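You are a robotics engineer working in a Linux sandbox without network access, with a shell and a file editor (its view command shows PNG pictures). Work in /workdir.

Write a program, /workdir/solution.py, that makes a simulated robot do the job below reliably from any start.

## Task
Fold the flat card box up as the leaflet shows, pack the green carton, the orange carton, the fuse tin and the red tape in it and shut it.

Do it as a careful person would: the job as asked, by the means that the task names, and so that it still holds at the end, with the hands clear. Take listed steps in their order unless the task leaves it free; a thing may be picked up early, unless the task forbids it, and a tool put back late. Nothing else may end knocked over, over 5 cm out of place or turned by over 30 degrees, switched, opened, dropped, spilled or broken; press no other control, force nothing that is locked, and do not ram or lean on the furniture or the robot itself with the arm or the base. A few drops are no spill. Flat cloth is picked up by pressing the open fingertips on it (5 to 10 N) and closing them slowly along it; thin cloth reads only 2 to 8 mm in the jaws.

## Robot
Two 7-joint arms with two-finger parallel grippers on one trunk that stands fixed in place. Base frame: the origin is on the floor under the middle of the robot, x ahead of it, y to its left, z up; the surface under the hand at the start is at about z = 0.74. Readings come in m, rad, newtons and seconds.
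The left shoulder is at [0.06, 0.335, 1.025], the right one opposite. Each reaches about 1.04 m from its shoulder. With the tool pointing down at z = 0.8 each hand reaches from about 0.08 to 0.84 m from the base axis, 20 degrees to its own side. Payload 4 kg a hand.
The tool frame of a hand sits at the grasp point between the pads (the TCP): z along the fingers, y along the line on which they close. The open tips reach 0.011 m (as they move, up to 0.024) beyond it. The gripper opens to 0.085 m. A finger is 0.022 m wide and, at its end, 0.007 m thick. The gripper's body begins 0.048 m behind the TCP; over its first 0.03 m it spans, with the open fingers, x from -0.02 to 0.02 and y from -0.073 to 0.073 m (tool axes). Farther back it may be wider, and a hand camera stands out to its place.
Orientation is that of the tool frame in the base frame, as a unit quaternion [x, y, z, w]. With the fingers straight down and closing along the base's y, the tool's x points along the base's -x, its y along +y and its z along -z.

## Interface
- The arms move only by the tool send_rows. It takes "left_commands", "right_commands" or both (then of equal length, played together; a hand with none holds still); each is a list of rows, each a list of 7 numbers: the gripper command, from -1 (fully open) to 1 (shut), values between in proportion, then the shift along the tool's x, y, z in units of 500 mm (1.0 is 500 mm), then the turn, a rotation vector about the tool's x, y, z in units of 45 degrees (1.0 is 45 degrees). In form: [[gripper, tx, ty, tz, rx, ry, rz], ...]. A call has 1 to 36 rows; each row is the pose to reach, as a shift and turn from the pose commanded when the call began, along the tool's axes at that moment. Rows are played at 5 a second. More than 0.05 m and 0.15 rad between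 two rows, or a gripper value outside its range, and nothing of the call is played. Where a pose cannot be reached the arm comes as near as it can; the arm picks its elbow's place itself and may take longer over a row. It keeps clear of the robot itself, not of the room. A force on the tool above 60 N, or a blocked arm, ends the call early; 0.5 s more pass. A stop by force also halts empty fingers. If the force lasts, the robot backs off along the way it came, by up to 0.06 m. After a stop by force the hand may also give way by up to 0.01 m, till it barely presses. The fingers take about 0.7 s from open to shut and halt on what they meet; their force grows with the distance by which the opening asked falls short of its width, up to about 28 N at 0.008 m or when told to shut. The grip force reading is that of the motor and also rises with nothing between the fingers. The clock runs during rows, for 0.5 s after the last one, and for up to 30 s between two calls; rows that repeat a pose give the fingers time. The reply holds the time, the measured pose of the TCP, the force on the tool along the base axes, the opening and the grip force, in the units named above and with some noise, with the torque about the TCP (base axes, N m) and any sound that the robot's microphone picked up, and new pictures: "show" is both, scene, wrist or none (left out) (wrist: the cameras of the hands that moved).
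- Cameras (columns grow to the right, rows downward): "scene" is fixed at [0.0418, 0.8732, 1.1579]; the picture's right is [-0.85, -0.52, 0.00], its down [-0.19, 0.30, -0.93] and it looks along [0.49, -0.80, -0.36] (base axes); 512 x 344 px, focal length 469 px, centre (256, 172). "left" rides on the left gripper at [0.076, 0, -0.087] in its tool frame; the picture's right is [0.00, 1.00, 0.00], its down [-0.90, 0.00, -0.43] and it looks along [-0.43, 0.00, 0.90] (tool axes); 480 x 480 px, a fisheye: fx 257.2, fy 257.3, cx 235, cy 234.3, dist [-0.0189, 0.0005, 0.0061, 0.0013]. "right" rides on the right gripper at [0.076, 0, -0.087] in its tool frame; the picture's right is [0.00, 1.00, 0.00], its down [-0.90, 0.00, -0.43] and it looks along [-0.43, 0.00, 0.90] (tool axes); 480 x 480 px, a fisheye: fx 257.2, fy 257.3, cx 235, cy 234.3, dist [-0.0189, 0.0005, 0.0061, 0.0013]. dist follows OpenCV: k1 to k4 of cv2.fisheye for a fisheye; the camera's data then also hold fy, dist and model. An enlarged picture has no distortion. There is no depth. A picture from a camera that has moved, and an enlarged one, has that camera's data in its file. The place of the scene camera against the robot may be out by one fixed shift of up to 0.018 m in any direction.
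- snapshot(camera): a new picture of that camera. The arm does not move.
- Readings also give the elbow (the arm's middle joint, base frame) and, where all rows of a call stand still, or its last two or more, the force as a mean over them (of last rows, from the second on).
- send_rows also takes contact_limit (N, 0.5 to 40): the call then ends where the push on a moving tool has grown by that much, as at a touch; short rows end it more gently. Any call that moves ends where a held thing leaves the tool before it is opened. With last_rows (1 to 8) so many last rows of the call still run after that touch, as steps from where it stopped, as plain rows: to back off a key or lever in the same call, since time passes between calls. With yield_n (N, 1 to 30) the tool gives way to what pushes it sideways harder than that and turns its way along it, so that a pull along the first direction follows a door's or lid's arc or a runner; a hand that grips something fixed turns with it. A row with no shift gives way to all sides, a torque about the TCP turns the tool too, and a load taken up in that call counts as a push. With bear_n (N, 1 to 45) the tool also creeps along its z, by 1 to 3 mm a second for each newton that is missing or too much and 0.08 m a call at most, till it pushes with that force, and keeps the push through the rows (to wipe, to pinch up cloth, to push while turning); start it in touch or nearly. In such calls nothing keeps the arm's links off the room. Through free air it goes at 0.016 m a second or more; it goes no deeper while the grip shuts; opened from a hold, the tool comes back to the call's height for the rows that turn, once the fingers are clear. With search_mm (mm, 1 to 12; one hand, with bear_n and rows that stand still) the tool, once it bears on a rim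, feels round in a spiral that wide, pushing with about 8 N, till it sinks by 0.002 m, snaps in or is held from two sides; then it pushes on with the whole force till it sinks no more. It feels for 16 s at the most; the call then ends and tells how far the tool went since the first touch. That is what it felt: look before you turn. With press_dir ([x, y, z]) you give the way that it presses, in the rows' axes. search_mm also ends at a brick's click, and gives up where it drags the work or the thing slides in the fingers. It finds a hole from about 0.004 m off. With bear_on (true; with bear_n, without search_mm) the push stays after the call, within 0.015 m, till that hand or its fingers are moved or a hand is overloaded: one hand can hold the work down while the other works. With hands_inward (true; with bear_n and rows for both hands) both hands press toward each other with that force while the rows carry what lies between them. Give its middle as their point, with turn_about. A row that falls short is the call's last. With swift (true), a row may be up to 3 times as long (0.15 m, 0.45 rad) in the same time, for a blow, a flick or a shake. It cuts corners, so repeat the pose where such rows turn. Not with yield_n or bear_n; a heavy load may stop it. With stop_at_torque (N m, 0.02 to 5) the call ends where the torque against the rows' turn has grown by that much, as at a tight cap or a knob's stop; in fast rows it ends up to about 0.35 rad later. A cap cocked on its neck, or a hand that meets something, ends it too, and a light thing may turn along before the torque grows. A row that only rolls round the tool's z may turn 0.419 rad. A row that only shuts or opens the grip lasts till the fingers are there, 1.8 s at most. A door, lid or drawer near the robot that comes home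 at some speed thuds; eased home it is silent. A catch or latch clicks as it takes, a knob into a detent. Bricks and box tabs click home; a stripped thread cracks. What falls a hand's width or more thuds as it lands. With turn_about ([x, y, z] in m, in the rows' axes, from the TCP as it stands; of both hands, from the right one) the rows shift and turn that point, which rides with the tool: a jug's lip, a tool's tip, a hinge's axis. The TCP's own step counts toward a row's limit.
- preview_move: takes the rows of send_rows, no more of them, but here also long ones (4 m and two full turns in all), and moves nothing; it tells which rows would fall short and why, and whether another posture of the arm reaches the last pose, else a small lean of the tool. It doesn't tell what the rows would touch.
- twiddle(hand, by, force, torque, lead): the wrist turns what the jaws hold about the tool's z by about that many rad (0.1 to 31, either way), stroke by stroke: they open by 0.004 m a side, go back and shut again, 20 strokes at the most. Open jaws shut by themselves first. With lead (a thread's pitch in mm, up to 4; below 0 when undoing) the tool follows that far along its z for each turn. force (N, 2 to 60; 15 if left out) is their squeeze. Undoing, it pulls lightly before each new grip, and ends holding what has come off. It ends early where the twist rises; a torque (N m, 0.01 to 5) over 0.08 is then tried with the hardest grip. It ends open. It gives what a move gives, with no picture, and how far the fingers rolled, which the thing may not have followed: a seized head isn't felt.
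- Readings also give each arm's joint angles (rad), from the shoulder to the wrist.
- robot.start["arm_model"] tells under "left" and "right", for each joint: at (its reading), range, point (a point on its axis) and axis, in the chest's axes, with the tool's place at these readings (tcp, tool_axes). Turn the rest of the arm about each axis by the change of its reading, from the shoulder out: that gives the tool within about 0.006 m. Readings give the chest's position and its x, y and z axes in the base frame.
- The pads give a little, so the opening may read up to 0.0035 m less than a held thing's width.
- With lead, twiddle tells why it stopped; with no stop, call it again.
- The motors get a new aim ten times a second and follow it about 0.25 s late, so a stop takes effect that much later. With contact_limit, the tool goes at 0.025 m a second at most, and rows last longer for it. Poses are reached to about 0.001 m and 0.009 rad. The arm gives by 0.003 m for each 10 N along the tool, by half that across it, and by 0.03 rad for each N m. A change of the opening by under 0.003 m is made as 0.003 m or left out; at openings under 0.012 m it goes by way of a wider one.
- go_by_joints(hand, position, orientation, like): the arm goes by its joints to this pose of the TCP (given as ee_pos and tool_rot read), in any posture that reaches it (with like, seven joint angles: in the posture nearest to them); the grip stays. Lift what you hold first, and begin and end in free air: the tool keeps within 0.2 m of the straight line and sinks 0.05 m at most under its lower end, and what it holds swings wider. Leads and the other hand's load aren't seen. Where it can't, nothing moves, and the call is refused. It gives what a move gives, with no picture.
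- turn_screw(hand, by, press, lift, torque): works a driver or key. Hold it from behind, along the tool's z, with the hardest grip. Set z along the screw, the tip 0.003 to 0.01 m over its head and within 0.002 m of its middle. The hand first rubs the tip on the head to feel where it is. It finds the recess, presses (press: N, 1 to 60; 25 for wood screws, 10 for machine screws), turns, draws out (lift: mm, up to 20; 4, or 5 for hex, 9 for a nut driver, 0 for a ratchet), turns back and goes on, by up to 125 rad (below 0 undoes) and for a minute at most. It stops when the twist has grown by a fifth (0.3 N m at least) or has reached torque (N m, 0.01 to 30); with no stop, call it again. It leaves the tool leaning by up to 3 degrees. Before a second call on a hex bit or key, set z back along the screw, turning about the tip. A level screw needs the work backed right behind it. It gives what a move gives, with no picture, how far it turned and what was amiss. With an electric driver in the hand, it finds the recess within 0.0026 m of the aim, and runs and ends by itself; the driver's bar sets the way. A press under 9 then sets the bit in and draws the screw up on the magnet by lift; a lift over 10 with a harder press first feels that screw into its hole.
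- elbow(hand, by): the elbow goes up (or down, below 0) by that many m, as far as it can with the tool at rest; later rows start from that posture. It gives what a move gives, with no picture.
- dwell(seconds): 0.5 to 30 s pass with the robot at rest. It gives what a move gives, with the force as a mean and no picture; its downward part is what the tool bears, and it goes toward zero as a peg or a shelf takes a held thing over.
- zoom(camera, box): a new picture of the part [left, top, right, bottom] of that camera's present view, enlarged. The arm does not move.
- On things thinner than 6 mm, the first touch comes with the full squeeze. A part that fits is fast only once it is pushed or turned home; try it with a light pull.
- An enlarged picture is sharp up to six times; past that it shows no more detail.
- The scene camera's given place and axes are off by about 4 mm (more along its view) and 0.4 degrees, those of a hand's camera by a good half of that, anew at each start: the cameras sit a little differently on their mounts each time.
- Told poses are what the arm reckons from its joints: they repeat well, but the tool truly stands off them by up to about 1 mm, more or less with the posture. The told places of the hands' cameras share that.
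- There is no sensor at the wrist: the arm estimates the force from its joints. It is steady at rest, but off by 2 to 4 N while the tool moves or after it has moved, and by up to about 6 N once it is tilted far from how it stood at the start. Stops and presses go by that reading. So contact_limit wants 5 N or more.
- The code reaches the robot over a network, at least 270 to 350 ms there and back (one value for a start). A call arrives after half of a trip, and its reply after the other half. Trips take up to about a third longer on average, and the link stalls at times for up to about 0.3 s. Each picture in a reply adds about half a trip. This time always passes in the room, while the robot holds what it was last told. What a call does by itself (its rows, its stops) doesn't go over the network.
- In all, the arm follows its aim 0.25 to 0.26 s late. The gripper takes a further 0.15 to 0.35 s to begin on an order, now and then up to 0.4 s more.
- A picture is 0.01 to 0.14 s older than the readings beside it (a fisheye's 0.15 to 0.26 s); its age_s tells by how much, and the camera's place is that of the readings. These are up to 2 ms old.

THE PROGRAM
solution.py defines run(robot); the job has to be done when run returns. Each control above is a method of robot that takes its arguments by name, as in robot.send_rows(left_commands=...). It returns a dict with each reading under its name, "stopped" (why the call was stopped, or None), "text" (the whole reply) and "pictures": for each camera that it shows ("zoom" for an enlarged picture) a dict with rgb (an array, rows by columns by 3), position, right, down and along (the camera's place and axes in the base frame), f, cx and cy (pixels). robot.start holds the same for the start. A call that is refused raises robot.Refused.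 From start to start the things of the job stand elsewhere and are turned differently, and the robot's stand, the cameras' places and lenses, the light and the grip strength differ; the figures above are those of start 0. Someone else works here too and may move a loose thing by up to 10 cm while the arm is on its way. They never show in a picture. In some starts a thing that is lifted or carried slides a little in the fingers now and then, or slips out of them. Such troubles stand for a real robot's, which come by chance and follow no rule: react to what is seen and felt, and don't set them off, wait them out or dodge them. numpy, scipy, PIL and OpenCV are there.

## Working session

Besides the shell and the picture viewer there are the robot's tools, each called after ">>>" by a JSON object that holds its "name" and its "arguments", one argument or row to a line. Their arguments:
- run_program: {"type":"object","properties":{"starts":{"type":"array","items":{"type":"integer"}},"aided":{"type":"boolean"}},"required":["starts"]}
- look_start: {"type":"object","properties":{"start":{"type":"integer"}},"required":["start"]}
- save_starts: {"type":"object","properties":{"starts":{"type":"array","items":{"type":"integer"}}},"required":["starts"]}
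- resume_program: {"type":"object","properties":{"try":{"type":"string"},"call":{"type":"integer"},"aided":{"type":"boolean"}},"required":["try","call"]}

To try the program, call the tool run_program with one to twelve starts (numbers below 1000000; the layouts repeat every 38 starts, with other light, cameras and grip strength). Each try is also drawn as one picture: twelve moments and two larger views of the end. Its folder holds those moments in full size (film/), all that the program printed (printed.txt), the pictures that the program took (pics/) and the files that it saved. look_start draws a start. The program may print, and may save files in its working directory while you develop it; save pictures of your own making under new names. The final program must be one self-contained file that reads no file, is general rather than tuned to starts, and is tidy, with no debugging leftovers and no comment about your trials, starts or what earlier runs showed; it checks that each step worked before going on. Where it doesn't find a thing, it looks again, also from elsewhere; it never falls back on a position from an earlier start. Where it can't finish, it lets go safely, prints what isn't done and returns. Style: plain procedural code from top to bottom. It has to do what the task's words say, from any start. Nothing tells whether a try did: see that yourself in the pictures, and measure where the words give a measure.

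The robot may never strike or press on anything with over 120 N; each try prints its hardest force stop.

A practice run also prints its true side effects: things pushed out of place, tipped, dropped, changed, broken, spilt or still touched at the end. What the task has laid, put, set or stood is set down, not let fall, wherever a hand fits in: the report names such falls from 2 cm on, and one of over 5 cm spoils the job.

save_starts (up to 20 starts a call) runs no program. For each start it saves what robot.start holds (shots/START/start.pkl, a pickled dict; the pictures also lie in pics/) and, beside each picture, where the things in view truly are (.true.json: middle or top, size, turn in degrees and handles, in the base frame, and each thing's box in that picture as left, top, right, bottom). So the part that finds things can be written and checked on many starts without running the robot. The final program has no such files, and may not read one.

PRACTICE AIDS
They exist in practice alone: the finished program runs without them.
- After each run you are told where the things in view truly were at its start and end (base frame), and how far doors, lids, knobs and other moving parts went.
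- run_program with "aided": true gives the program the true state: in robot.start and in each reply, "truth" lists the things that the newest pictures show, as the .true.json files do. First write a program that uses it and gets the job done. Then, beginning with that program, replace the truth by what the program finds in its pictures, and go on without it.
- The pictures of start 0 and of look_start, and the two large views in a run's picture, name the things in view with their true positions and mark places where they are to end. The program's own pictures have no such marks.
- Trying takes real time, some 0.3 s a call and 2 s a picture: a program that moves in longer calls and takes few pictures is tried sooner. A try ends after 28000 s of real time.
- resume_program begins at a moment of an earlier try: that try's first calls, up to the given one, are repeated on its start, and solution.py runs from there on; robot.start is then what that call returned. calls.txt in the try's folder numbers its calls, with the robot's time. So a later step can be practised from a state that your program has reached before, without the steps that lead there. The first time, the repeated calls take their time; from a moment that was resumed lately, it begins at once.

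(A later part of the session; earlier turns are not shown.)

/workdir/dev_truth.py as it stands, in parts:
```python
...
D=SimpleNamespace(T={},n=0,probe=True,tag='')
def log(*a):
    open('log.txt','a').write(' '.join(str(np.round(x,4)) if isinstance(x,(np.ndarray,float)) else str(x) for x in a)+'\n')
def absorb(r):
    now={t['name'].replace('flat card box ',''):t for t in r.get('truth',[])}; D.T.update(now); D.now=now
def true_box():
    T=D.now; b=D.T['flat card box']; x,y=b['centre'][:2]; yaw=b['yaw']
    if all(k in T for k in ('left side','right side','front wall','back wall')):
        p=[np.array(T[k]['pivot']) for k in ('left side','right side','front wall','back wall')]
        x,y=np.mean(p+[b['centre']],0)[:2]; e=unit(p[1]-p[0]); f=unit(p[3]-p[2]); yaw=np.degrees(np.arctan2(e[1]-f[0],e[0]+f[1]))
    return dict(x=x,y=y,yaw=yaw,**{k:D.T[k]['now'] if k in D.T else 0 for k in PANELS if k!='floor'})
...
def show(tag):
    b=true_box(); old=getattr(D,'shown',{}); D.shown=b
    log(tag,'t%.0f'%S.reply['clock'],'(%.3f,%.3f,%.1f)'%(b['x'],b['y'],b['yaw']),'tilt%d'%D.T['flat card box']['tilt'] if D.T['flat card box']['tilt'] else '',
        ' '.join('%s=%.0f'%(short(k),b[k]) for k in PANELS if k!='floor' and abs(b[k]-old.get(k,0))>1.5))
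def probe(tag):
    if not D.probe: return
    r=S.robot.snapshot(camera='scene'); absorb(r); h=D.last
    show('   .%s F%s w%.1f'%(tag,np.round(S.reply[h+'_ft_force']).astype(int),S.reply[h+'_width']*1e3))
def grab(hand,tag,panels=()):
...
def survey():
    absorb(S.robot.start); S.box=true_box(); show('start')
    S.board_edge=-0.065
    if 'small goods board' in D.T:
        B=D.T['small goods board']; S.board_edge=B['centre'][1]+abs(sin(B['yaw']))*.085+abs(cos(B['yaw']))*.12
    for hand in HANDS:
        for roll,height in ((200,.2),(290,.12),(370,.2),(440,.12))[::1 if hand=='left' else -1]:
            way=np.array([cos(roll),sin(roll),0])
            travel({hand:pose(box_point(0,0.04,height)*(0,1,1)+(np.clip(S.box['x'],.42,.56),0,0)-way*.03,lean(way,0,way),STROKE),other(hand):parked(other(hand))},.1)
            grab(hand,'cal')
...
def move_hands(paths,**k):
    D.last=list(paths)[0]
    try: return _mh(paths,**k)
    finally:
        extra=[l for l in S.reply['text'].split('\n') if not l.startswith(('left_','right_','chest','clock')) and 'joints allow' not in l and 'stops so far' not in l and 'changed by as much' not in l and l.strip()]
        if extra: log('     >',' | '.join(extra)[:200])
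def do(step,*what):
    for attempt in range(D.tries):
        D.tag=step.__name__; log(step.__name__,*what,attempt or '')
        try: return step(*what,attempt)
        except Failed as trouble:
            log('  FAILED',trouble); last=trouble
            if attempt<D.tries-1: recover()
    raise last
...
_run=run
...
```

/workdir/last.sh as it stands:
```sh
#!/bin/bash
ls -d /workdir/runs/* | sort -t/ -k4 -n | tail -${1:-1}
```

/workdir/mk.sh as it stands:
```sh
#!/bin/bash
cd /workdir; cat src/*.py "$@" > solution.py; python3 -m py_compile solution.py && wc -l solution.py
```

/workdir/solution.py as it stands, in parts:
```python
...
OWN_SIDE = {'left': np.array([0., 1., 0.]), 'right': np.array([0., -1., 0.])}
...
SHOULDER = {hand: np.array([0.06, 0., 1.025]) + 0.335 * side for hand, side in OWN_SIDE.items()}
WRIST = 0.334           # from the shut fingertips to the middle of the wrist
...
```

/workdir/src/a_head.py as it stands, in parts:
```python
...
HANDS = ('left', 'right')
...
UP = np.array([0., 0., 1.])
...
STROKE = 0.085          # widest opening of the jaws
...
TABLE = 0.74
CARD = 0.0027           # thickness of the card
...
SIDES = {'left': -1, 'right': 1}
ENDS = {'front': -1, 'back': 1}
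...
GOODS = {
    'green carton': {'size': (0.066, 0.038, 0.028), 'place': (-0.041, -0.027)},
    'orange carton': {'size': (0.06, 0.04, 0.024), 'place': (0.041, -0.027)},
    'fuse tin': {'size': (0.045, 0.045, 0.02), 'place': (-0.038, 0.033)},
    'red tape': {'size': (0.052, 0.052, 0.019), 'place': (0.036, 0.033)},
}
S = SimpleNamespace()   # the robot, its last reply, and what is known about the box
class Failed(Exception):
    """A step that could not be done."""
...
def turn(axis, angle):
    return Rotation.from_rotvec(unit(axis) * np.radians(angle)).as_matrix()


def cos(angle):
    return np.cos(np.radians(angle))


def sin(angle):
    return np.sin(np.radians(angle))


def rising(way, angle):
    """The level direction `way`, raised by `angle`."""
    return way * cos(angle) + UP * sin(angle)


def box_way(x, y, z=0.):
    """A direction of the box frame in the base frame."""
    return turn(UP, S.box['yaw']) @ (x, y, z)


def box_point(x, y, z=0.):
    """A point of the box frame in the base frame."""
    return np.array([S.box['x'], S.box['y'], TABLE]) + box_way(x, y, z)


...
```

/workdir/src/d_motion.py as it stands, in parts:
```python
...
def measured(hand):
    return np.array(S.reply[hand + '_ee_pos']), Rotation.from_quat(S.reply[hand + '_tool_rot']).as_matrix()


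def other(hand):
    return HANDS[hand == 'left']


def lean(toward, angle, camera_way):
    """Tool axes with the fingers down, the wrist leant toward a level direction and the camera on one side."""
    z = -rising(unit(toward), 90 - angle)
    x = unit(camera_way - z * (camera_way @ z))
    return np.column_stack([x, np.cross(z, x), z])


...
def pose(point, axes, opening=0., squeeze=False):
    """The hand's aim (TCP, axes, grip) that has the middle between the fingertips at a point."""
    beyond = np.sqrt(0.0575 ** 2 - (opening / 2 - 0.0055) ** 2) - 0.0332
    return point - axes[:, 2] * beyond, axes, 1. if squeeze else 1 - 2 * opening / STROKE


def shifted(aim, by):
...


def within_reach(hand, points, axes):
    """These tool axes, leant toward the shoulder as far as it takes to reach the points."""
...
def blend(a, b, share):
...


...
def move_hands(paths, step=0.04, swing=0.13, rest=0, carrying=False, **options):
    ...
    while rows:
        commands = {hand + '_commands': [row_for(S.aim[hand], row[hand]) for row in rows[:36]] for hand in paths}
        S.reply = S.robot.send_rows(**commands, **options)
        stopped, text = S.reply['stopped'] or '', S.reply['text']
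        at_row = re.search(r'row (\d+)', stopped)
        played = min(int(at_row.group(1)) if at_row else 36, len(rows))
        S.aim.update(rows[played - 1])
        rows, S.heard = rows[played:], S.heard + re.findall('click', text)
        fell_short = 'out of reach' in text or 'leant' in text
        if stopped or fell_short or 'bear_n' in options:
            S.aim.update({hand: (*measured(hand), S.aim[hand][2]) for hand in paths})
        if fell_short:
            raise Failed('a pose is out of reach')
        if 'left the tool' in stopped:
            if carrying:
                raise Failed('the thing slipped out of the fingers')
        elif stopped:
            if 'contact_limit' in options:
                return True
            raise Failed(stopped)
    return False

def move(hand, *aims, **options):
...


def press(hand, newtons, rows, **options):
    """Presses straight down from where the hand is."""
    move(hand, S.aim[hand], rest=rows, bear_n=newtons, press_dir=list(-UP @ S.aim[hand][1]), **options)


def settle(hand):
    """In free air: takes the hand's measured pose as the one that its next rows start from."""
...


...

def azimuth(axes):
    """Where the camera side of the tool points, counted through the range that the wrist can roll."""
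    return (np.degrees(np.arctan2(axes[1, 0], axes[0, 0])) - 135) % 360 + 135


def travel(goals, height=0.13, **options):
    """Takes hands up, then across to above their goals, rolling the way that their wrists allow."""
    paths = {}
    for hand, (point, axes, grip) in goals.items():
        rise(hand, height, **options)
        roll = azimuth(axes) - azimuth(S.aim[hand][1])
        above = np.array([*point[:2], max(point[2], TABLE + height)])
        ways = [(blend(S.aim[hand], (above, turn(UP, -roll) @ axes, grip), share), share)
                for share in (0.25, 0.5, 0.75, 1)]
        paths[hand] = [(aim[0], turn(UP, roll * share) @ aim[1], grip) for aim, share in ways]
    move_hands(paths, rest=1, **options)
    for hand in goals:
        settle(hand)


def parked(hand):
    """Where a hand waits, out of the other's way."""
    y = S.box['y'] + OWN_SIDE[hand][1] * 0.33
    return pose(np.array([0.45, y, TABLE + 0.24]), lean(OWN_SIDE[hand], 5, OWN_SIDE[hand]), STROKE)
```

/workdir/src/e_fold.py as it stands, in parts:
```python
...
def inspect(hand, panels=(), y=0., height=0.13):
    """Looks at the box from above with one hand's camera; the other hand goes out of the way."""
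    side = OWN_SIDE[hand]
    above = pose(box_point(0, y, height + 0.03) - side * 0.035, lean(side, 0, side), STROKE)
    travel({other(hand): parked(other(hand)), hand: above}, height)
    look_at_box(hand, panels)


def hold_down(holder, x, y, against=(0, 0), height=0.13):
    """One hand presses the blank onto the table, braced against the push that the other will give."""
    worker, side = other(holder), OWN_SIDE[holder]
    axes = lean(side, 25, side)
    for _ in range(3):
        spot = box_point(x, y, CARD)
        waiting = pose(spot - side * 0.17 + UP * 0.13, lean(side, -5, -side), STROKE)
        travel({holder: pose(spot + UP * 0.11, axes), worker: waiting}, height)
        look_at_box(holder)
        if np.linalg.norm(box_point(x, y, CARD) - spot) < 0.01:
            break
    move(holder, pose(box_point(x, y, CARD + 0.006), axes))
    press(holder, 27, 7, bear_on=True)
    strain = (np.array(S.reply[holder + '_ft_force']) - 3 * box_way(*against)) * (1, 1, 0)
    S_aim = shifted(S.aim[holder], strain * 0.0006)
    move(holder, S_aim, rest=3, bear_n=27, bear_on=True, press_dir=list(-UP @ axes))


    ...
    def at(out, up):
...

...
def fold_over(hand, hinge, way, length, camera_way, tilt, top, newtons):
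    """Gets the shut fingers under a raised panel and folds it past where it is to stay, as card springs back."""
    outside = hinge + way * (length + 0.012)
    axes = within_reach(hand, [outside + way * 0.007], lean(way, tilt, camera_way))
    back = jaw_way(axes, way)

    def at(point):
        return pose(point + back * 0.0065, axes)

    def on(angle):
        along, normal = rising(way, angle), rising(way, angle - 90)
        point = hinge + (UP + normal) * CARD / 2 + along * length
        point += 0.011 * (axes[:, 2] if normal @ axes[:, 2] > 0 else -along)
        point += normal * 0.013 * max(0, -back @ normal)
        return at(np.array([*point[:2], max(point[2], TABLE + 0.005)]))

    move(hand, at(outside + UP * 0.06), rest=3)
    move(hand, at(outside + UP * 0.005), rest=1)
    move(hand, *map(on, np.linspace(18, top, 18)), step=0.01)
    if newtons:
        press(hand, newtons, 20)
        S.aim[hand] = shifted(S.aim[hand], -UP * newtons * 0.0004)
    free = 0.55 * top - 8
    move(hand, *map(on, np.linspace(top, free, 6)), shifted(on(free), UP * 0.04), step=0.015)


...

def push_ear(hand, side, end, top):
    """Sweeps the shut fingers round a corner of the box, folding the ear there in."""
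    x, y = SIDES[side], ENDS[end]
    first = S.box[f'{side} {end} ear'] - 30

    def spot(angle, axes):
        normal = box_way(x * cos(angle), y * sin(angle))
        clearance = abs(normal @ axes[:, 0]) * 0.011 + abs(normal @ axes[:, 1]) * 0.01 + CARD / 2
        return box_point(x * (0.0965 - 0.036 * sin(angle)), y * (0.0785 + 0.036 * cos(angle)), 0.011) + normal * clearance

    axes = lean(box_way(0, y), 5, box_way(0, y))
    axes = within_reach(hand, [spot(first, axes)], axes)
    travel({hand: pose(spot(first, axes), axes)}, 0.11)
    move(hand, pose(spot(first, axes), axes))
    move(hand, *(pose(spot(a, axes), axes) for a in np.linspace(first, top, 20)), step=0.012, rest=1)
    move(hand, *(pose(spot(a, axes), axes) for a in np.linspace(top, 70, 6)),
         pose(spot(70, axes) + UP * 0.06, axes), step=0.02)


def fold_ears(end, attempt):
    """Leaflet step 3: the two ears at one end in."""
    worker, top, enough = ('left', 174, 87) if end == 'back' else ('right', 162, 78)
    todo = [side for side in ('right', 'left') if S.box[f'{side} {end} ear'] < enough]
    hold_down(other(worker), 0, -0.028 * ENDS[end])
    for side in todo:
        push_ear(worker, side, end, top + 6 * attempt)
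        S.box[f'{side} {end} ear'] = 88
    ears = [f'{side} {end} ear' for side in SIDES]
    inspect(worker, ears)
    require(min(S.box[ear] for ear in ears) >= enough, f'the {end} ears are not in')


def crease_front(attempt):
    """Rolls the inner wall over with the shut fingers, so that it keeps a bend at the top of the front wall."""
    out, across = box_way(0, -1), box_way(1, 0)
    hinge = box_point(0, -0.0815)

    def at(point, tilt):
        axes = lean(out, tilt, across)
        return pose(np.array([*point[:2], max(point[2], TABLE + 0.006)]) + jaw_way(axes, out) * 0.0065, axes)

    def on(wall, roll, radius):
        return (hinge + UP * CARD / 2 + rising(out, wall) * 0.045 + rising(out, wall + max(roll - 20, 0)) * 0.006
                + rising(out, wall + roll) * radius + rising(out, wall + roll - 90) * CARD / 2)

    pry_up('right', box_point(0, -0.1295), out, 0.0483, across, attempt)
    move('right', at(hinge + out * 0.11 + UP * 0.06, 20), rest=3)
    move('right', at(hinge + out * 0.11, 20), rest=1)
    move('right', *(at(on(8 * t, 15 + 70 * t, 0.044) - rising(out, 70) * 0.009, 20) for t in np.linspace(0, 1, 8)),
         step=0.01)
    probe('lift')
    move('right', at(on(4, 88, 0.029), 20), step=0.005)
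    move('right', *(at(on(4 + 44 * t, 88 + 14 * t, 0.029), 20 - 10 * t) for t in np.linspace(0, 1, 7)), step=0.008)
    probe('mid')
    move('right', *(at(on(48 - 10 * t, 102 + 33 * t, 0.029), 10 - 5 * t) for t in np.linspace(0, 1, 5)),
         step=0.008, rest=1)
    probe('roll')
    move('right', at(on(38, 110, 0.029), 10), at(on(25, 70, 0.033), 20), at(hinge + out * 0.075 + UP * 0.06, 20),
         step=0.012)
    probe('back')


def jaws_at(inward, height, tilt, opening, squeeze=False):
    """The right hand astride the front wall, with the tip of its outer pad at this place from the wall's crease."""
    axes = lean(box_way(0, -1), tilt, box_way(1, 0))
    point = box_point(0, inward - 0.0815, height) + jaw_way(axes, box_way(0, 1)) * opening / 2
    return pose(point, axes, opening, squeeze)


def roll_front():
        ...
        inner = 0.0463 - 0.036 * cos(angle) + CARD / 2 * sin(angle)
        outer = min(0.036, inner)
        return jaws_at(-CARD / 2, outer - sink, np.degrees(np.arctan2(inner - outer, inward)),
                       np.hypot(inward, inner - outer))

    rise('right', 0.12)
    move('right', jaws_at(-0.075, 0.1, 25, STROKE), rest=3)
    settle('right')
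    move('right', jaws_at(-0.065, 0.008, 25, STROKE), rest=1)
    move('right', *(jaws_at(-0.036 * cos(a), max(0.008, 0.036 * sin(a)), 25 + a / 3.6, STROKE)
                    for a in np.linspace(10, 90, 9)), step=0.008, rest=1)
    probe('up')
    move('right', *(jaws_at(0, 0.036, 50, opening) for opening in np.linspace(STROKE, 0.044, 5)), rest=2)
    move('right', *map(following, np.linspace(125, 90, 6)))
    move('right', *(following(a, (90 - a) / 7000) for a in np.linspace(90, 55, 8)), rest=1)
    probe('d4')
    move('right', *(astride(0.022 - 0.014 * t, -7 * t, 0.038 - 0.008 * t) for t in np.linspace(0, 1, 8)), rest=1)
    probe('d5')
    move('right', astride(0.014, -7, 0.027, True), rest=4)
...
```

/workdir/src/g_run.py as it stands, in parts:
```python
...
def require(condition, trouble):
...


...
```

```bash
cd /workdir; cat > x1.py <<'E'
def el(tag,h): log(tag,h,np.round(S.reply[h+'_ee_pos'],2),'az%.0f'%azimuth(measured(h)[1]),'elbow',np.round(S.reply[h+'_elbow'],3),np.round(S.reply[h+'_joint angles'],2))
def run(robot):
    S.robot, S.reply, S.heard = robot, robot.start, []
    S.aim = {hand: (*measured(hand), -1.) for hand in HANDS}
    h='right'; el('start',h)
    S.reply=robot.elbow(hand=h,by=0.2); el('up',h); log(S.reply['text'][:200]); settle(h)
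    S.reply=robot.elbow(hand=h,by=-0.02); el('down',h); settle(h)
    S.reply=robot.elbow(hand=h,by=0.2); el('up',h); settle(h)
    try:
        for p,az in (((.47,-.277,1.0),180),((.47,-.2,1.0),180),((.47,-.12,.95),180),((.47,-.12,.95),210),((.47,-.12,.95),240),((.47,-.12,.95),270),((.47,-.12,.95),315),((.47,-.12,.95),360),((.47,-.12,.95),270),((.47,-.2,.9),270),((.47,-.28,.9),270)):
            w=np.array([cos(az),sin(az),0]); travel({h:pose(np.array(p),lean(w,0,w),STROKE)}); el('',h)
            if S.reply['right_elbow'][1]<-0.40: S.reply=robot.elbow(hand=h,by=0.2); el('up',h); settle(h)
    except Failed as e: log(e); el('',h)
E
./mk.sh dev_truth.py x1.py
```

```text
989 solution.py
```

>>> {"name": "run_program", "arguments": {
  "starts": [0]
}}

```text
start 0: the program ran to its end; ended at 20 s after 10 calls; force stops 0; side effects: none; picture: runs/034_start0/film.png
truly, at the start (base frame, m): flat card box middle [0.536, 0.192, 0.741], turned -12.0 degrees; green carton middle [0.474, -0.293, 0.765], turned -124.0 degrees; flat card box inside top [0.537, 0.194, 0.743], turned -12.0 degrees; orange carton middle [0.404, -0.246, 0.763], turned -124.0 degrees; fuse tin middle [0.539, -0.196, 0.761], turned 146.0 degrees; red tape middle [0.469, -0.149, 0.76], turned 146.0 degrees; small goods board middle [0.473, -0.218, 0.745], turned 146.0 degrees; flat card box left front ear middle [0.398, 0.112, 0.741], turned to -0.0 degrees (shut 90.0, open 0.0); flat card box front wall middle [0.515, 0.09, 0.741], turned to -0.0 degrees (shut 90.0, open 0.0); flat card box wall top middle [0.51, 0.065, 0.741], turned to -0.0 degrees (shut 90.0, open 0.0); flat card box left side middle [0.42, 0.217, 0.741], turned to 0.0 degrees (shut 90.0,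 open 0.0); flat card box inner wall middle [0.504, 0.04, 0.741], turned to 0.0 degrees (shut 90.0, open 0.0); flat card box left back ear middle [0.441, 0.318, 0.741], turned to 0.0 degrees (shut 90.0, open 0.0); flat card box right front ear middle [0.631, 0.063, 0.741], turned to -0.0 degrees (shut 90.0, open 0.0); flat card box back wall middle [0.558, 0.294, 0.741], turned to -0.0 degrees (shut 90.0, open 0.0); flat card box right side middle [0.653, 0.168, 0.741], turned to 0.0 degrees (shut 90.0, open 0.0)
truly, at the end (base frame, m): flat card box middle [0.536, 0.192, 0.741], turned -12.0 degrees; green carton middle [0.474, -0.293, 0.765], turned -124.0 degrees; flat card box inside top [0.537, 0.194, 0.743], turned -12.0 degrees; orange carton middle [0.404, -0.246, 0.763], turned -124.0 degrees; fuse tin middle [0.539, -0.196, 0.761], turned 146.0 degrees; red tape middle [0.469, -0.149, 0.76], turned 146.0 degrees; small goods board middle [0.473, -0.218, 0.745], turned 146.0 degrees; flat card box inner wall middle [0.504, 0.04, 0.741], turned to 0.0 degrees (shut 90.0, open 0.0); flat card box wall top middle [0.51, 0.065, 0.741], turned to -0.0 degrees (shut 90.0, open 0.0); flat card box front wall middle [0.515, 0.09, 0.741], turned to -0.0 degrees (shut 90.0, open 0.0); flat card box left front ear middle [0.398, 0.112, 0.741], turned to -0.0 degrees (shut 90.0, open 0.0); flat card box right front ear middle [0.631, 0.063, 0.741], turned to -0.0 degrees (shut 90.0, open 0.0); flat card box left side middle [0.42, 0.217, 0.741], turned to 0.0 degrees (shut 90.0, open 0.0); flat card box left back ear middle [0.441, 0.318, 0.741], turned to 0.0 degrees (shut 90.0, open 0.0); flat card box back wall middle [0.558, 0.294, 0.741], turned to -0.0 degrees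 (shut 90.0, open 0.0); flat card box right side middle [0.653, 0.168, 0.741], turned to 0.0 degrees (shut 90.0, open 0.0)
truly, parts that move: flat card box left front ear turns from 90 (shut) to 0 (open) degrees: -0 at the start, -0 to -0 on the way, -0 at the end; flat card box front wall turns from 90 (shut) to 0 (open) degrees: -0 at the start, -0 to -0 on the way, -0 at the end; flat card box wall top turns from 90 (shut) to 0 (open) degrees: -0 at the start, -0 to -0 on the way, -0 at the end; flat card box left side turns from 90 (shut) to 0 (open) degrees: 0 at the start, 0 to 0 on the way, 0 at the end; flat card box inner wall turns from 90 (shut) to 0 (open) degrees: 0 at the start, 0 to 0 on the way, 0 at the end; flat card box left back ear turns from 90 (shut) to 0 (open) degrees: 0 at the start, 0 to 0 on the way, 0 at the end; flat card box right front ear turns from 90 (shut) to 0 (open) degrees: -0 at the start, -0 to -0 on the way, -0 at the end; flat card box back wall turns from 90 (shut) to 0 (open) degrees: -0 at the start, -0 to -0 on the way, -0 at the end
```

```bash
cd /workdir; cat $(./last.sh)/log.txt
```

```text
start right [ 0.47 -0.28  1.02] az180 elbow [ 0.189 -0.392  1.42 ] [-0.4   0.36 -0.73  1.61  0.25  1.27  2.77]
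up right [ 0.47 -0.28  1.02] az180 elbow [ 0.182 -0.365  1.426] [-0.23  0.31 -0.48  1.61  0.15  1.26  2.86]
clock: 1.6
left_ee_pos: [0.4418, 0.1256, 1.0699]
left_tool_rot: [0.0, 1.0, -0.001, 0.0]
left_ft_force: [-0.2, -0.2, -0.3]
left_torque: [0.04, -0.05, 0.06]
left_width: 0.0851
left_finger_force: 0.2
lef
down right [ 0.47 -0.28  1.02] az180 elbow [ 0.202 -0.426  1.409] [-0.55  0.43 -0.98  1.6   0.37  1.31  2.65]
up right [ 0.47 -0.28  1.02] az180 elbow [ 0.185 -0.378  1.424] [-0.32  0.33 -0.61  1.61  0.2   1.26  2.82]
 right [ 0.47 -0.28  1.01] az180 elbow [ 0.191 -0.379  1.422] [-0.31  0.35 -0.6   1.62  0.21  1.24  2.81]
 right [ 0.47 -0.2   1.01] az180 elbow [ 0.214 -0.357  1.415] [-0.13  0.39 -0.62  1.57  0.24  1.26  2.61]
 right [ 0.47 -0.12  0.96] az180 elbow [ 0.263 -0.321  1.394] [ 0.08  0.51 -0.61  1.57  0.31  1.16  2.39]
 right [ 0.47 -0.12  0.96] az210 elbow [ 0.275 -0.338  1.387] [-0.    0.55 -0.74  1.57  0.39  1.18  2.84]
 right [ 0.47 -0.12  0.96] az240 elbow [ 0.343 -0.403  1.327] [-0.22  0.78 -1.28  1.56  0.76  1.37  3.05]
up right [ 0.47 -0.12  0.96] az240 elbow [ 0.343 -0.402  1.328] [-0.22  0.78 -1.28  1.56  0.76  1.37  3.05]
     > right hand out of reach, approached as far as the arm can: row 8 (row 8: joint 6, 7 at its end (1 is at the shoulder); short by 0.001 m and 0.105 rad)
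a pose is out of reach
 right [ 0.47 -0.12  0.96] az264 elbow [ 0.465 -0.396  1.118] [-0.12  1.36 -2.06  1.56  1.34  2.05  3.06]
```

```bash
cd /workdir
python3 - <<'E'
s=open('/workdir/src/d_motion.py').read()
a=s.index('def azimuth'); b=s.index('def travel')
s=s[:a]+'''def heading(way):
    return np.degrees(np.arctan2(way[1], way[0]))


def roll_to(hand, aim):
    """The turn about the vertical that brings a hand to an aim and leaves its last joint far from its stops."""
    def twist(point, axes, grip):
        return heading(axes[:, 0]) - heading(point - axes[:, 2] * WRIST - SHOULDER[hand])

    joint = -OWN_SIDE[hand][1] * np.degrees(S.reply[hand + '_joint angles'][6])
    turns = np.round((joint + twist(*aim) - twist(*S.aim[hand])) / 360)
    return heading(aim[1][:, 0]) - heading(S.aim[hand][1][:, 0]) - 360 * turns


'''+s[b:]
s=s.replace("roll = azimuth(axes) - azimuth(S.aim[hand][1])","roll = roll_to(hand, (point, axes, grip))")
open('/workdir/src/d_motion.py','w').write(s)
s=open('/workdir/dev_truth.py').read()
s=s.replace("((200,.2),(290,.12),(370,.2),(440,.12))","((270,.2),(330,.12),(390,.2),(450,.12))")
s=s.replace("        if extra: log(","        e=S.reply['right_elbow'][1]; q=[S.reply[h+'_joint angles'][6] for h in HANDS]\n        if e<-0.41 or max(np.abs(q))>2.95: log('     elbow',e,q)\n        if extra: log(")
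open('/workdir/dev_truth.py','w').write(s)
E
./mk.sh dev_truth.py
```

```text
987 solution.py
```

>>> {"name": "run_program", "arguments": {
  "starts": [0],
  "aided": true
}}

```text
start 0: the program ran to its end; ended at 34 s after 12 calls; force stops 0; side effects: none; picture: runs/035_start0/film.png
truly, at the start (base frame, m): flat card box middle [0.536, 0.192, 0.741], turned -12.0 degrees; green carton middle [0.474, -0.293, 0.765], turned -124.0 degrees; flat card box inside top [0.537, 0.194, 0.743], turned -12.0 degrees; orange carton middle [0.404, -0.246, 0.763], turned -124.0 degrees; fuse tin middle [0.539, -0.196, 0.761], turned 146.0 degrees; red tape middle [0.469, -0.149, 0.76], turned 146.0 degrees; small goods board middle [0.473, -0.218, 0.745], turned 146.0 degrees; flat card box left front ear middle [0.398, 0.112, 0.741], turned to -0.0 degrees (shut 90.0, open 0.0); flat card box front wall middle [0.515, 0.09, 0.741], turned to -0.0 degrees (shut 90.0, open 0.0); flat card box wall top middle [0.51, 0.065, 0.741], turned to -0.0 degrees (shut 90.0, open 0.0); flat card box left side middle [0.42, 0.217, 0.741], turned to 0.0 degrees (shut 90.0, open 0.0); flat card box inner wall middle [0.504, 0.04, 0.741], turned to 0.0 degrees (shut 90.0, open 0.0); flat card box left back ear middle [0.441, 0.318, 0.741], turned to 0.0 degrees (shut 90.0, open 0.0); flat card box right front ear middle [0.631, 0.063, 0.741], turned to -0.0 degrees (shut 90.0, open 0.0); flat card box back wall middle [0.558, 0.294, 0.741], turned to -0.0 degrees (shut 90.0, open 0.0); flat card box right side middle [0.653, 0.168, 0.741], turned to 0.0 degrees (shut 90.0, open 0.0)
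truly, at the end (base frame, m): flat card box middle [0.536, 0.192, 0.741], turned -12.0 degrees; green carton middle [0.474, -0.293, 0.765], turned -124.0 degrees; flat card box inside top [0.537, 0.194, 0.743], turned -12.0 degrees; orange carton middle [0.404, -0.246, 0.763], turned -124.0 degrees; fuse tin middle [0.539, -0.196, 0.761], turned 146.0 degrees; red tape middle [0.469, -0.149, 0.76], turned 146.0 degrees; flat card box back wall middle [0.558, 0.294, 0.741], turned to -0.0 degrees (shut 90.0, open 0.0); flat card box left side middle [0.42, 0.217, 0.741], turned to 0.0 degrees (shut 90.0, open 0.0); flat card box front wall middle [0.515, 0.09, 0.741], turned to -0.0 degrees (shut 90.0, open 0.0); flat card box left back ear middle [0.441, 0.318, 0.741], turned to 0.0 degrees (shut 90.0, open 0.0); flat card box right side middle [0.653, 0.168, 0.741], turned to 0.0 degrees (shut 90.0, open 0.0); flat card box wall top middle [0.51, 0.065, 0.741], turned to -0.0 degrees (shut 90.0, open 0.0); flat card box left front ear middle [0.398, 0.112, 0.741], turned to -0.0 degrees (shut 90.0, open 0.0); flat card box right back ear middle [0.674, 0.269, 0.741], turned to 0.0 degrees (shut 90.0, open 0.0); flat card box inner wall middle [0.504, 0.04, 0.741], turned to 0.0 degrees (shut 90.0, open 0.0); flat card box right front ear middle [0.631, 0.063, 0.741], turned to -0.0 degrees (shut 90.0, open 0.0)
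truly, parts that move: flat card box left front ear turns from 90 (shut) to 0 (open) degrees: -0 at the start, -0 to -0 on the way, -0 at the end; flat card box front wall turns from 90 (shut) to 0 (open) degrees: -0 at the start, -0 to -0 on the way, -0 at the end; flat card box wall top turns from 90 (shut) to 0 (open) degrees: -0 at the start, -0 to -0 on the way, -0 at the end; flat card box left side turns from 90 (shut) to 0 (open) degrees: 0 at the start, 0 to 0 on the way, 0 at the end; flat card box inner wall turns from 90 (shut) to 0 (open) degrees: 0 at the start, 0 to 0 on the way, 0 at the end; flat card box left back ear turns from 90 (shut) to 0 (open) degrees: 0 at the start, 0 to 0 on the way, 0 at the end; flat card box right front ear turns from 90 (shut) to 0 (open) degrees: -0 at the start, -0 to -0 on the way, -0 at the end; flat card box back wall turns from 90 (shut) to 0 (open) degrees: -0 at the start, -0 to -0 on the way, -0 at the end
```

```bash
cd /workdir; cat $(./last.sh)/log.txt
```

```text
start t0 (0.536,0.192,-11.7)  
     > right hand out of reach, approached as far as the arm can: row 9 (row 9: joint 4 at its end (1 is at the shoulder); short by 0.005 m and 0.052 rad)
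GAVE UP a pose is out of reach
```

```bash
cd /workdir; python3 - <<'E'
s=open('/workdir/src/d_motion.py').read()
s=s.replace('''        fell_short = 'out of reach' in text or 'leant' in text
        if stopped or fell_short or 'bear_n' in options:
            S.aim.update({hand: (*measured(hand), S.aim[hand][2]) for hand in paths})
        if fell_short:
            raise Failed('a pose is out of reach')
''','''        shortfalls = [float(gap) for gap in re.findall(r'short by ([\\d.]+) m', text)]
        if stopped or shortfalls or 'bear_n' in options:
            for hand in paths:
                settle(hand)
        require(max(shortfalls, default=0) < 0.015, 'a pose is out of reach')
''')
s=s.replace('''def parked(hand):''','''def overhead(hand, spot, roll=None):
    """The aim from which a hand's camera looks down on the table under a spot."""
    way = OWN_SIDE[hand] if roll is None else np.array([cos(roll), sin(roll), 0])
    point = spot - way * 0.035
    return pose(point, within_reach(hand, [point], lean(way, 0, way)), STROKE)


def parked(hand):''')
open('/workdir/src/d_motion.py','w').write(s)
s=open('/workdir/src/e_fold.py').read()
s=s.replace('''    side = OWN_SIDE[hand]
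    above = pose(box_point(0, y, height + 0.03) - side * 0.035, lean(side, 0, side), STROKE)
    travel({other(hand): parked(other(hand)), hand: above}, height)
''','''    travel({other(hand): parked(other(hand)), hand: overhead(hand, box_point(0, y, height + 0.02))}, height)
''')
open('/workdir/src/e_fold.py','w').write(s)
s=open('/workdir/dev_truth.py').read()
s=s.replace("pose(box_point(0,0.04,height)*(0,1,1)+(np.clip(S.box['x'],.42,.56),0,0)-way*.03,lean(way,0,way),STROKE)","overhead(hand,np.array([np.clip(S.box['x'],.42,.54),min(S.box['y'],.1) if hand=='right' else max(S.box['y'],0.),TABLE+height]),roll)")
open('/workdir/dev_truth.py','w').write(s)
E
./mk.sh dev_truth.py
```

```text
992 solution.py
```

>>> {"name": "run_program", "arguments": {
  "starts": [0],
  "aided": true
}}

```text
start 0: the program ran to its end; ended at 352 s after 162 calls; force stops 1, the hardest at 60 N; side effects: none; picture: runs/036_start0/film.png
truly, at the start (base frame, m): flat card box middle [0.536, 0.192, 0.741], turned -12.0 degrees; green carton middle [0.474, -0.293, 0.765], turned -124.0 degrees; flat card box inside top [0.537, 0.194, 0.743], turned -12.0 degrees; orange carton middle [0.404, -0.246, 0.763], turned -124.0 degrees; fuse tin middle [0.539, -0.196, 0.761], turned 146.0 degrees; red tape middle [0.469, -0.149, 0.76], turned 146.0 degrees; small goods board middle [0.473, -0.218, 0.745], turned 146.0 degrees; flat card box left front ear middle [0.398, 0.112, 0.741], turned to -0.0 degrees (shut 90.0, open 0.0); flat card box front wall middle [0.515, 0.09, 0.741], turned to -0.0 degrees (shut 90.0, open 0.0); flat card box wall top middle [0.51, 0.065, 0.741], turned to -0.0 degrees (shut 90.0, open 0.0); flat card box left side middle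 [0.42, 0.217, 0.741], turned to 0.0 degrees (shut 90.0, open 0.0); flat card box inner wall middle [0.504, 0.04, 0.741], turned to 0.0 degrees (shut 90.0, open 0.0); flat card box left back ear middle [0.441, 0.318, 0.741], turned to 0.0 degrees (shut 90.0, open 0.0); flat card box right front ear middle [0.631, 0.063, 0.741], turned to -0.0 degrees (shut 90.0, open 0.0); flat card box back wall middle [0.558, 0.294, 0.741], turned to -0.0 degrees (shut 90.0, open 0.0); flat card box right side middle [0.653, 0.168, 0.741], turned to 0.0 degrees (shut 90.0, open 0.0)
truly, at the end (base frame, m): flat card box middle [0.515, 0.143, 0.742], turned 0.0 degrees; green carton middle [0.474, -0.293, 0.765], turned -124.0 degrees; flat card box inside top [0.515, 0.145, 0.743], turned 0.0 degrees; orange carton middle [0.404, -0.246, 0.763], turned -124.0 degrees; fuse tin middle [0.539, -0.196, 0.761], turned 146.0 degrees; red tape middle [0.469, -0.149, 0.76], turned 146.0 degrees; flat card box right back ear middle [0.591, 0.222, 0.769], turned to 89.2 degrees (shut 90.0, open 0.0); flat card box left back ear middle [0.441, 0.22, 0.767], turned to 91.3 degrees (shut 90.0, open 0.0); flat card box left side middle [0.416, 0.143, 0.764], turned to 83.5 degrees (shut 90.0, open 0.0); flat card box right side middle [0.616, 0.143, 0.764], turned to 77.7 degrees (shut 90.0, open 0.0); flat card box back wall middle [0.515, 0.247, 0.742], turned to 0.0 degrees (shut 90.0, open 0.0); flat card box left front ear middle [0.444, 0.062, 0.767], turned to 85.0 degrees (shut 90.0, open 0.0); flat card box right front ear middle [0.589, 0.061, 0.77], turned to 81.9 degrees (shut 90.0, open 0.0); flat card box front wall middle [0.515, 0.039, 0.742], turned to 2.4 degrees (shut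 90.0, open 0.0); flat card box wall top middle [0.515, 0.013, 0.745], turned to 25.5 degrees (shut 90.0, open 0.0); flat card box lid middle [0.514, 0.346, 0.742], turned to -0.0 degrees (shut 90.0, open 0.0)
truly, parts that move: flat card box left front ear turns from 90 (shut) to 0 (open) degrees: -0 at the start, -77.4 to 161.7 on the way, 85 at the end; flat card box front wall turns from 90 (shut) to 0 (open) degrees: -0 at the start, -0 to 8.4 on the way, 2.4 at the end; flat card box wall top turns from 90 (shut) to 0 (open) degrees: -0 at the start, -0 to 75.6 on the way, 25.5 at the end; flat card box left side turns from 90 (shut) to 0 (open) degrees: 0 at the start, 0 to 160.5 on the way, 83.5 at the end; flat card box inner wall turns from 90 (shut) to 0 (open) degrees: 0 at the start, -0.2 to 16.8 on the way, 2.2 at the end; flat card box left back ear turns from 90 (shut) to 0 (open) degrees: 0 at the start, -77.3 to 172 on the way, 91.3 at the end; flat card box right front ear turns from 90 (shut) to 0 (open) degrees: -0 at the start, -31.3 to 157.2 on the way, 81.9 at the end; flat card box back wall turns from 90 (shut) to 0 (open) degrees: -0 at the start, -0.1 to 0.1 on the way, 0 at the end
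```

```bash
cd /workdir; cat $(./last.sh)/log.txt
```

```text
start t0 (0.536,0.192,-11.7)  
fold_side left 
  look10 t91 (0.535,0.191,-12.1)  LS=90 LFE=-40 LBE=-40
bring_by_side left 
fold_side right 
  look14 t159 (0.518,0.142,0.3)  RS=85 RFE=-13 RBE=-13
fold_ears back 
  look16 t200 (0.517,0.140,0.3)  LS=82 LBE=91 RS=77 RBE=89
fold_ears front 
  look18 t240 (0.515,0.142,0.2)  LFE=85 RFE=82
lock_front 
   .lift F[ 1 -4  2] w0.0 t277 (0.516,0.142,0.3)  FW=8 WT=73 IW=16
   .mid F[ 1 -1  1] w0.0 t283 (0.516,0.142,0.3)  FW=4 WT=48 IW=4
   .roll F[ 1 -1  2] w0.0 t285 (0.516,0.142,0.1)  
   .back F[0 0 1] w0.0 t288 (0.516,0.142,0.0)  
     > stopped in row 4 (right hand): the force on the tool passed its limit at 60 N (the readings are from after the stop); the commanded pose is now the measured one
  FAILED stopped in row 4 (right hand): the force on the tool passed its limit at 60 N (the readings are from after the stop); the commanded pose is now the measured one
lock_front 1
   .up F[ 1 -1  1] w85.1 t317 (0.516,0.143,0.3)  WT=25 IW=2
     elbow -0.422 [-0.819, -0.112]
   .d4 F[ 0 -1  3] w37.6 t325 (0.516,0.143,0.3)  
   .d5 F[0 0 2] w31.5 t328 (0.516,0.143,0.3)  
   .d6 F[0 0 1] w0.0 t331 (0.516,0.143,0.3)  
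   .tilt0 F[ 0 -1  1] w0.0 t334 (0.516,0.143,0.3)  
   .tilt-6 F[1 0 1] w0.0 t336 (0.516,0.143,0.3)  
   .tilt-14 F[ 0 -2  1] w0.0 t339 (0.516,0.143,0.3)  
  look21 t352 (0.515,0.143,0.0)  
  FAILED the tabs of the front wall are not in their slots
GAVE UP the tabs of the front wall are not in their slots
```

```bash
cd /workdir; ls runs/036_start0/pics | grep png | tr '\n' ' '; sed -n 125,145p runs/036_start0/calls.txt | tr '\n' ';'
```

```text
000_left.png 000_right.png 000_scene.png 004_left.png 007_left.png 009_left.png 012_left.png 015_right.png 017_right.png 020_right.png 022_right.png 025_right.png 051_left.png 054_left.png 064_left.png 067_right.png 092_left.png 094_right.png 113_left.png 116_left.png 134_right.png 137_left.png 153_scene.png 156_scene.png 158_scene.png 160_scene.png 167_left.png 175_scene.png 179_scene.png 181_scene.png 183_scene.png 185_scene.png 187_scene.png 189_scene.png 195_right.png 125 285.2 s send_rows;126 285.6 s snapshot;127 288.4 s send_rows;128 288.8 s snapshot;129 290.3 s send_rows;130 292.1 s send_rows;131 293.6 s send_rows;132 295.7 s send_rows;133 297.6 s send_rows;134 301.9 s send_rows;135 302.3 s snapshot;136 304.1 s send_rows;137 306.6 s send_rows;138 308.2 s send_rows;139 312.3 s send_rows;140 313.9 s send_rows;141 317.4 s send_rows;142 317.8 s snapshot;143 320.2 s send_rows;144 322.4 s send_rows;145 325.1 s send_rows;
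```

```bash
cd /workdir; cat > crop.py <<'E'
import sys
from PIL import Image,ImageDraw
# crop.py out cols l,t,r,b scale files
out,cols,box,k=sys.argv[1],int(sys.argv[2]),[int(v) for v in sys.argv[3].split(',')],float(sys.argv[4]); fs=sys.argv[5:]
w,h=int((box[2]-box[0])*k),int((box[3]-box[1])*k)
M=Image.new('RGB',(w*cols,h*((len(fs)+cols-1)//cols)))
for n,f in enumerate(fs):
    i=Image.open(f).convert('RGB').crop(box).resize((w,h),Image.BICUBIC); ImageDraw.Draw(i).text((2,2),f.split('/')[-1],fill=(255,255,0)); M.paste(i,((n%cols)*w,(n//cols)*h))
M.save(out)
E
p=runs/036_start0/pics; python3 crop.py m.png 3 130,70,340,260 2 $p/153_scene.png $p/156_scene.png $p/158_scene.png $p/160_scene.png $p/175_scene.png $p/179_scene.png
```

```text
(no output)
```

View /workdir/m.png

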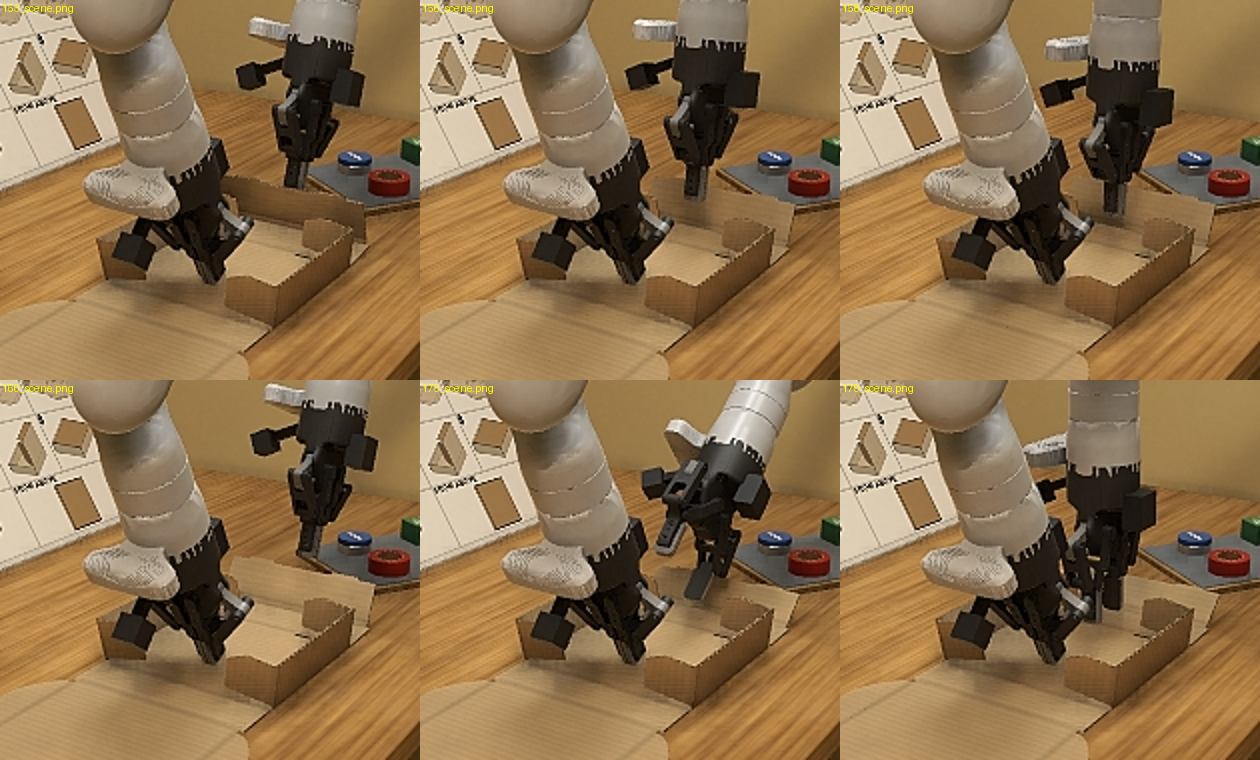

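```bash
cd /workdir; python3 - <<'E'
s=open('/workdir/src/e_fold.py').read()
a=s.index('def push_ear'); b=s.index('def fold_ears')
s=s[:a]+'''def push_ear(hand, side, end, top):
    """Sweeps the shut fingers round a corner of the box, folding the ear there in.

    Only the fingertips touch at the end, low down, so that the side wall is not bent outward.
    """
    x, y = SIDES[side], ENDS[end]
    first = S.box[f'{side} {end} ear'] - 30
    outside = lean(box_way(0, y), 5, box_way(0, y))
    outside = within_reach(hand, [box_point(x * 0.15, y * 0.11)], outside)

    def on(angle):
        share = np.clip((angle - 60) / 80, 0, 1)
        axes = blend((0, outside), (0, lean(box_way(-3 * x, y), 15, box_way(0, y)), 0), share)[1]
        normal = box_way(x * cos(angle), y * sin(angle))
        clearance = abs(normal @ axes[:, 0]) * 0.011 + abs(normal @ axes[:, 1]) * (0.01 - 0.003 * share) + CARD / 2
        touch = box_point(x * (0.0965 - 0.036 * sin(angle)), y * (0.0785 + 0.036 * cos(angle)), 0.009)
        return pose(touch + normal * clearance, axes)

    travel({hand: on(first)}, 0.11)
    move(hand, on(first))
    move(hand, *map(on, np.linspace(first, top, 22)), step=0.012, rest=1)
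    probe('ear')
    move(hand, *map(on, np.linspace(top, 70, 6)), shifted(on(70), UP * 0.06), step=0.02)


'''+s[b:]
s=s.replace("('left', 174, 87) if end == 'back' else ('right', 162, 78)","('left', 180, 87) if end == 'back' else ('right', 165, 78)")
a=s.index("    move('right', *(at(on(8 * t"); b=s.index('def jaws_at')
s=s[:a]+'''    move('right', *(at(on(8 * t, 15 + 60 * t, 0.044) - rising(out, 70) * 0.009, 20) for t in np.linspace(0, 1, 8)),
         step=0.01)
    move('right', *(at(on(8, 80 + 55 * t, 0.031), 20 - 15 * t) for t in np.linspace(0, 1, 9)), step=0.006, rest=1)
    probe('roll')
    move('right', at(on(8, 100, 0.031), 10), at(on(8, 60, 0.033), 20), at(hinge + out * 0.085 + UP * 0.06, 20),
         step=0.012)
    probe('back')


'''+s[b:]
s=s.replace('''    move('right', jaws_at(-0.065, 0.008, 25, STROKE), rest=1)
    move('right', *(jaws_at(-0.036 * cos(a), max(0.008, 0.036 * sin(a)), 25 + a / 3.6, STROKE)
                    for a in np.linspace(10, 90, 9)), step=0.008, rest=1)''','''    require(not move('right', jaws_at(-0.065, 0.007, 25, STROKE), step=0.01, contact_limit=12),
            'the inner wall is in the way')
    move('right', jaws_at(-0.048, 0.005, 25, STROKE),
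         *(jaws_at(-0.036 * cos(a), 0.036 * sin(a), 25 + a / 3.6, STROKE) for a in np.linspace(20, 90, 8)),
         step=0.006, rest=1)''')
s=s.replace('''        press(hand, newtons, 20)
''','''        probe('top')
        press(hand, newtons, 20)
        probe('pressed')
''')
s=s.replace('''    S_aim = shifted(S.aim[holder], strain * 0.0006)
    move(holder, S_aim, rest=3, bear_n=27, bear_on=True, press_dir=list(-UP @ axes))''','''    press(holder, 27, 3, strain * 0.0006, bear_on=True)''')
open('/workdir/src/e_fold.py','w').write(s)
s=open('/workdir/src/d_motion.py').read()
s=s.replace('''def press(hand, newtons, rows, **options):
    """Presses straight down from where the hand is."""
    move(hand, S.aim[hand], rest=rows, bear_n=newtons, press_dir=list(-UP @ S.aim[hand][1]), **options)''','''def press(hand, newtons, rows, aside=0., **options):
    """Presses straight down from where the hand is."""
    aim = shifted(S.aim[hand], aside)
    move(hand, aim, rest=rows, bear_n=newtons, press_dir=list(-UP @ aim[1]), **options)''')
open('/workdir/src/d_motion.py','w').write(s)
s=open('/workdir/dev_truth.py').read()
s=s.replace("show('   .%s F%s w%.1f'%(tag,np.round(S.reply[h+'_ft_force']).astype(int),S.reply[h+'_width']*1e3))","p,R=measured(h); q=(p+R[:,2]*0.024-box_point(0,0))@turn(UP,S.box['yaw'])*1e3\n    show('   .%s F%s w%.1f tip%s'%(tag,np.round(S.reply[h+'_ft_force']).astype(int),S.reply[h+'_width']*1e3,np.round(q).astype(int)))")
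s=s.replace("log(tag,'t%.0f'%S.reply['clock'],'(%.3f,%.3f,%.1f)'%(b['x'],b['y'],b['yaw']),","log(tag,'' if tag.startswith('   .') else '(%.3f,%.3f,%.1f)'%(b['x'],b['y'],b['yaw']),")
s=s.replace("D.tag=step.__name__; log(step.__name__,*what,attempt or '')","D.tag=step.__name__; log(step.__name__,*what,attempt or '','call',D.calls)")
s+='''
D.calls=0
class Counter:
    def __init__(s,r): s.r=r; s.start=r.start; s.Refused=r.Refused
    def __getattr__(s,k):
        def f(**a): D.calls+=1; return getattr(s.r,k)(**a)
        return f
def run(robot):
    try: _run(Counter(robot))
    except Failed as e: log('GAVE UP',e)
def resume(robot,calls,edge=-0.065):
    D.calls=calls; robot=Counter(robot); S.robot=robot; S.heard=[]; S.board_edge=edge; D.n=100
    S.reply=robot.snapshot(camera='scene'); absorb(S.reply); S.reply=robot.dwell(seconds=0.5)
    S.aim={h:(*measured(h),1. if S.reply[h+'_width']<0.012 else float(np.clip(1-2*S.reply[h+'_width']/STROKE,-1,1))) for h in HANDS}
    S.mount_error={h:np.zeros(6) for h in HANDS}; S.box=true_box(); show('resume')
PLAN=[(fold_side,'left'),(bring_by_side,'left'),(fold_side,'right'),(fold_ears,'back'),(fold_ears,'front'),(lock_front,),(bring_by_front,),(fold_wing,'left'),(fold_wing,'right'),(fold_flap,),(raise_back,),*((pack,n) for n in GOODS),(shut_lid,)]
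'''
open('/workdir/dev_truth.py','w').write(s)
E
cat > rs.sh <<'E'
#!/bin/bash
# rs.sh call from to [edge] : build a resume program running PLAN[from:to]
cat > /workdir/x_res.py <<F
def run(robot):
    resume(robot,$1,${4:--0.065})
    try:
        for s in PLAN[$2:$3]: do(*s)
    except Failed as e: log('GAVE UP',e)
F
/workdir/mk.sh ${DEV:-dev_truth.py} x_res.py
E
chmod +x rs.sh; grep -n snapshot runs/036_start0/calls.txt | head -14 | tr '\n' ' '
```

```text
3:3 10.2 s snapshot 5:5 14.4 s snapshot 7:7 18.4 s snapshot 9:9 22.4 s snapshot 11:11 29.6 s snapshot 13:13 33.7 s snapshot 15:15 37.7 s snapshot 17:17 41.8 s snapshot 19:19 44.9 s snapshot 38:38 91.3 s snapshot 40:40 93.8 s snapshot 48:48 109.1 s snapshot 50:50 113.3 s snapshot 69:69 159.1 s snapshot 
```

```bash
cd /workdir; ./rs.sh 48 2 16 -0.071
```

```text
1019 solution.py
```

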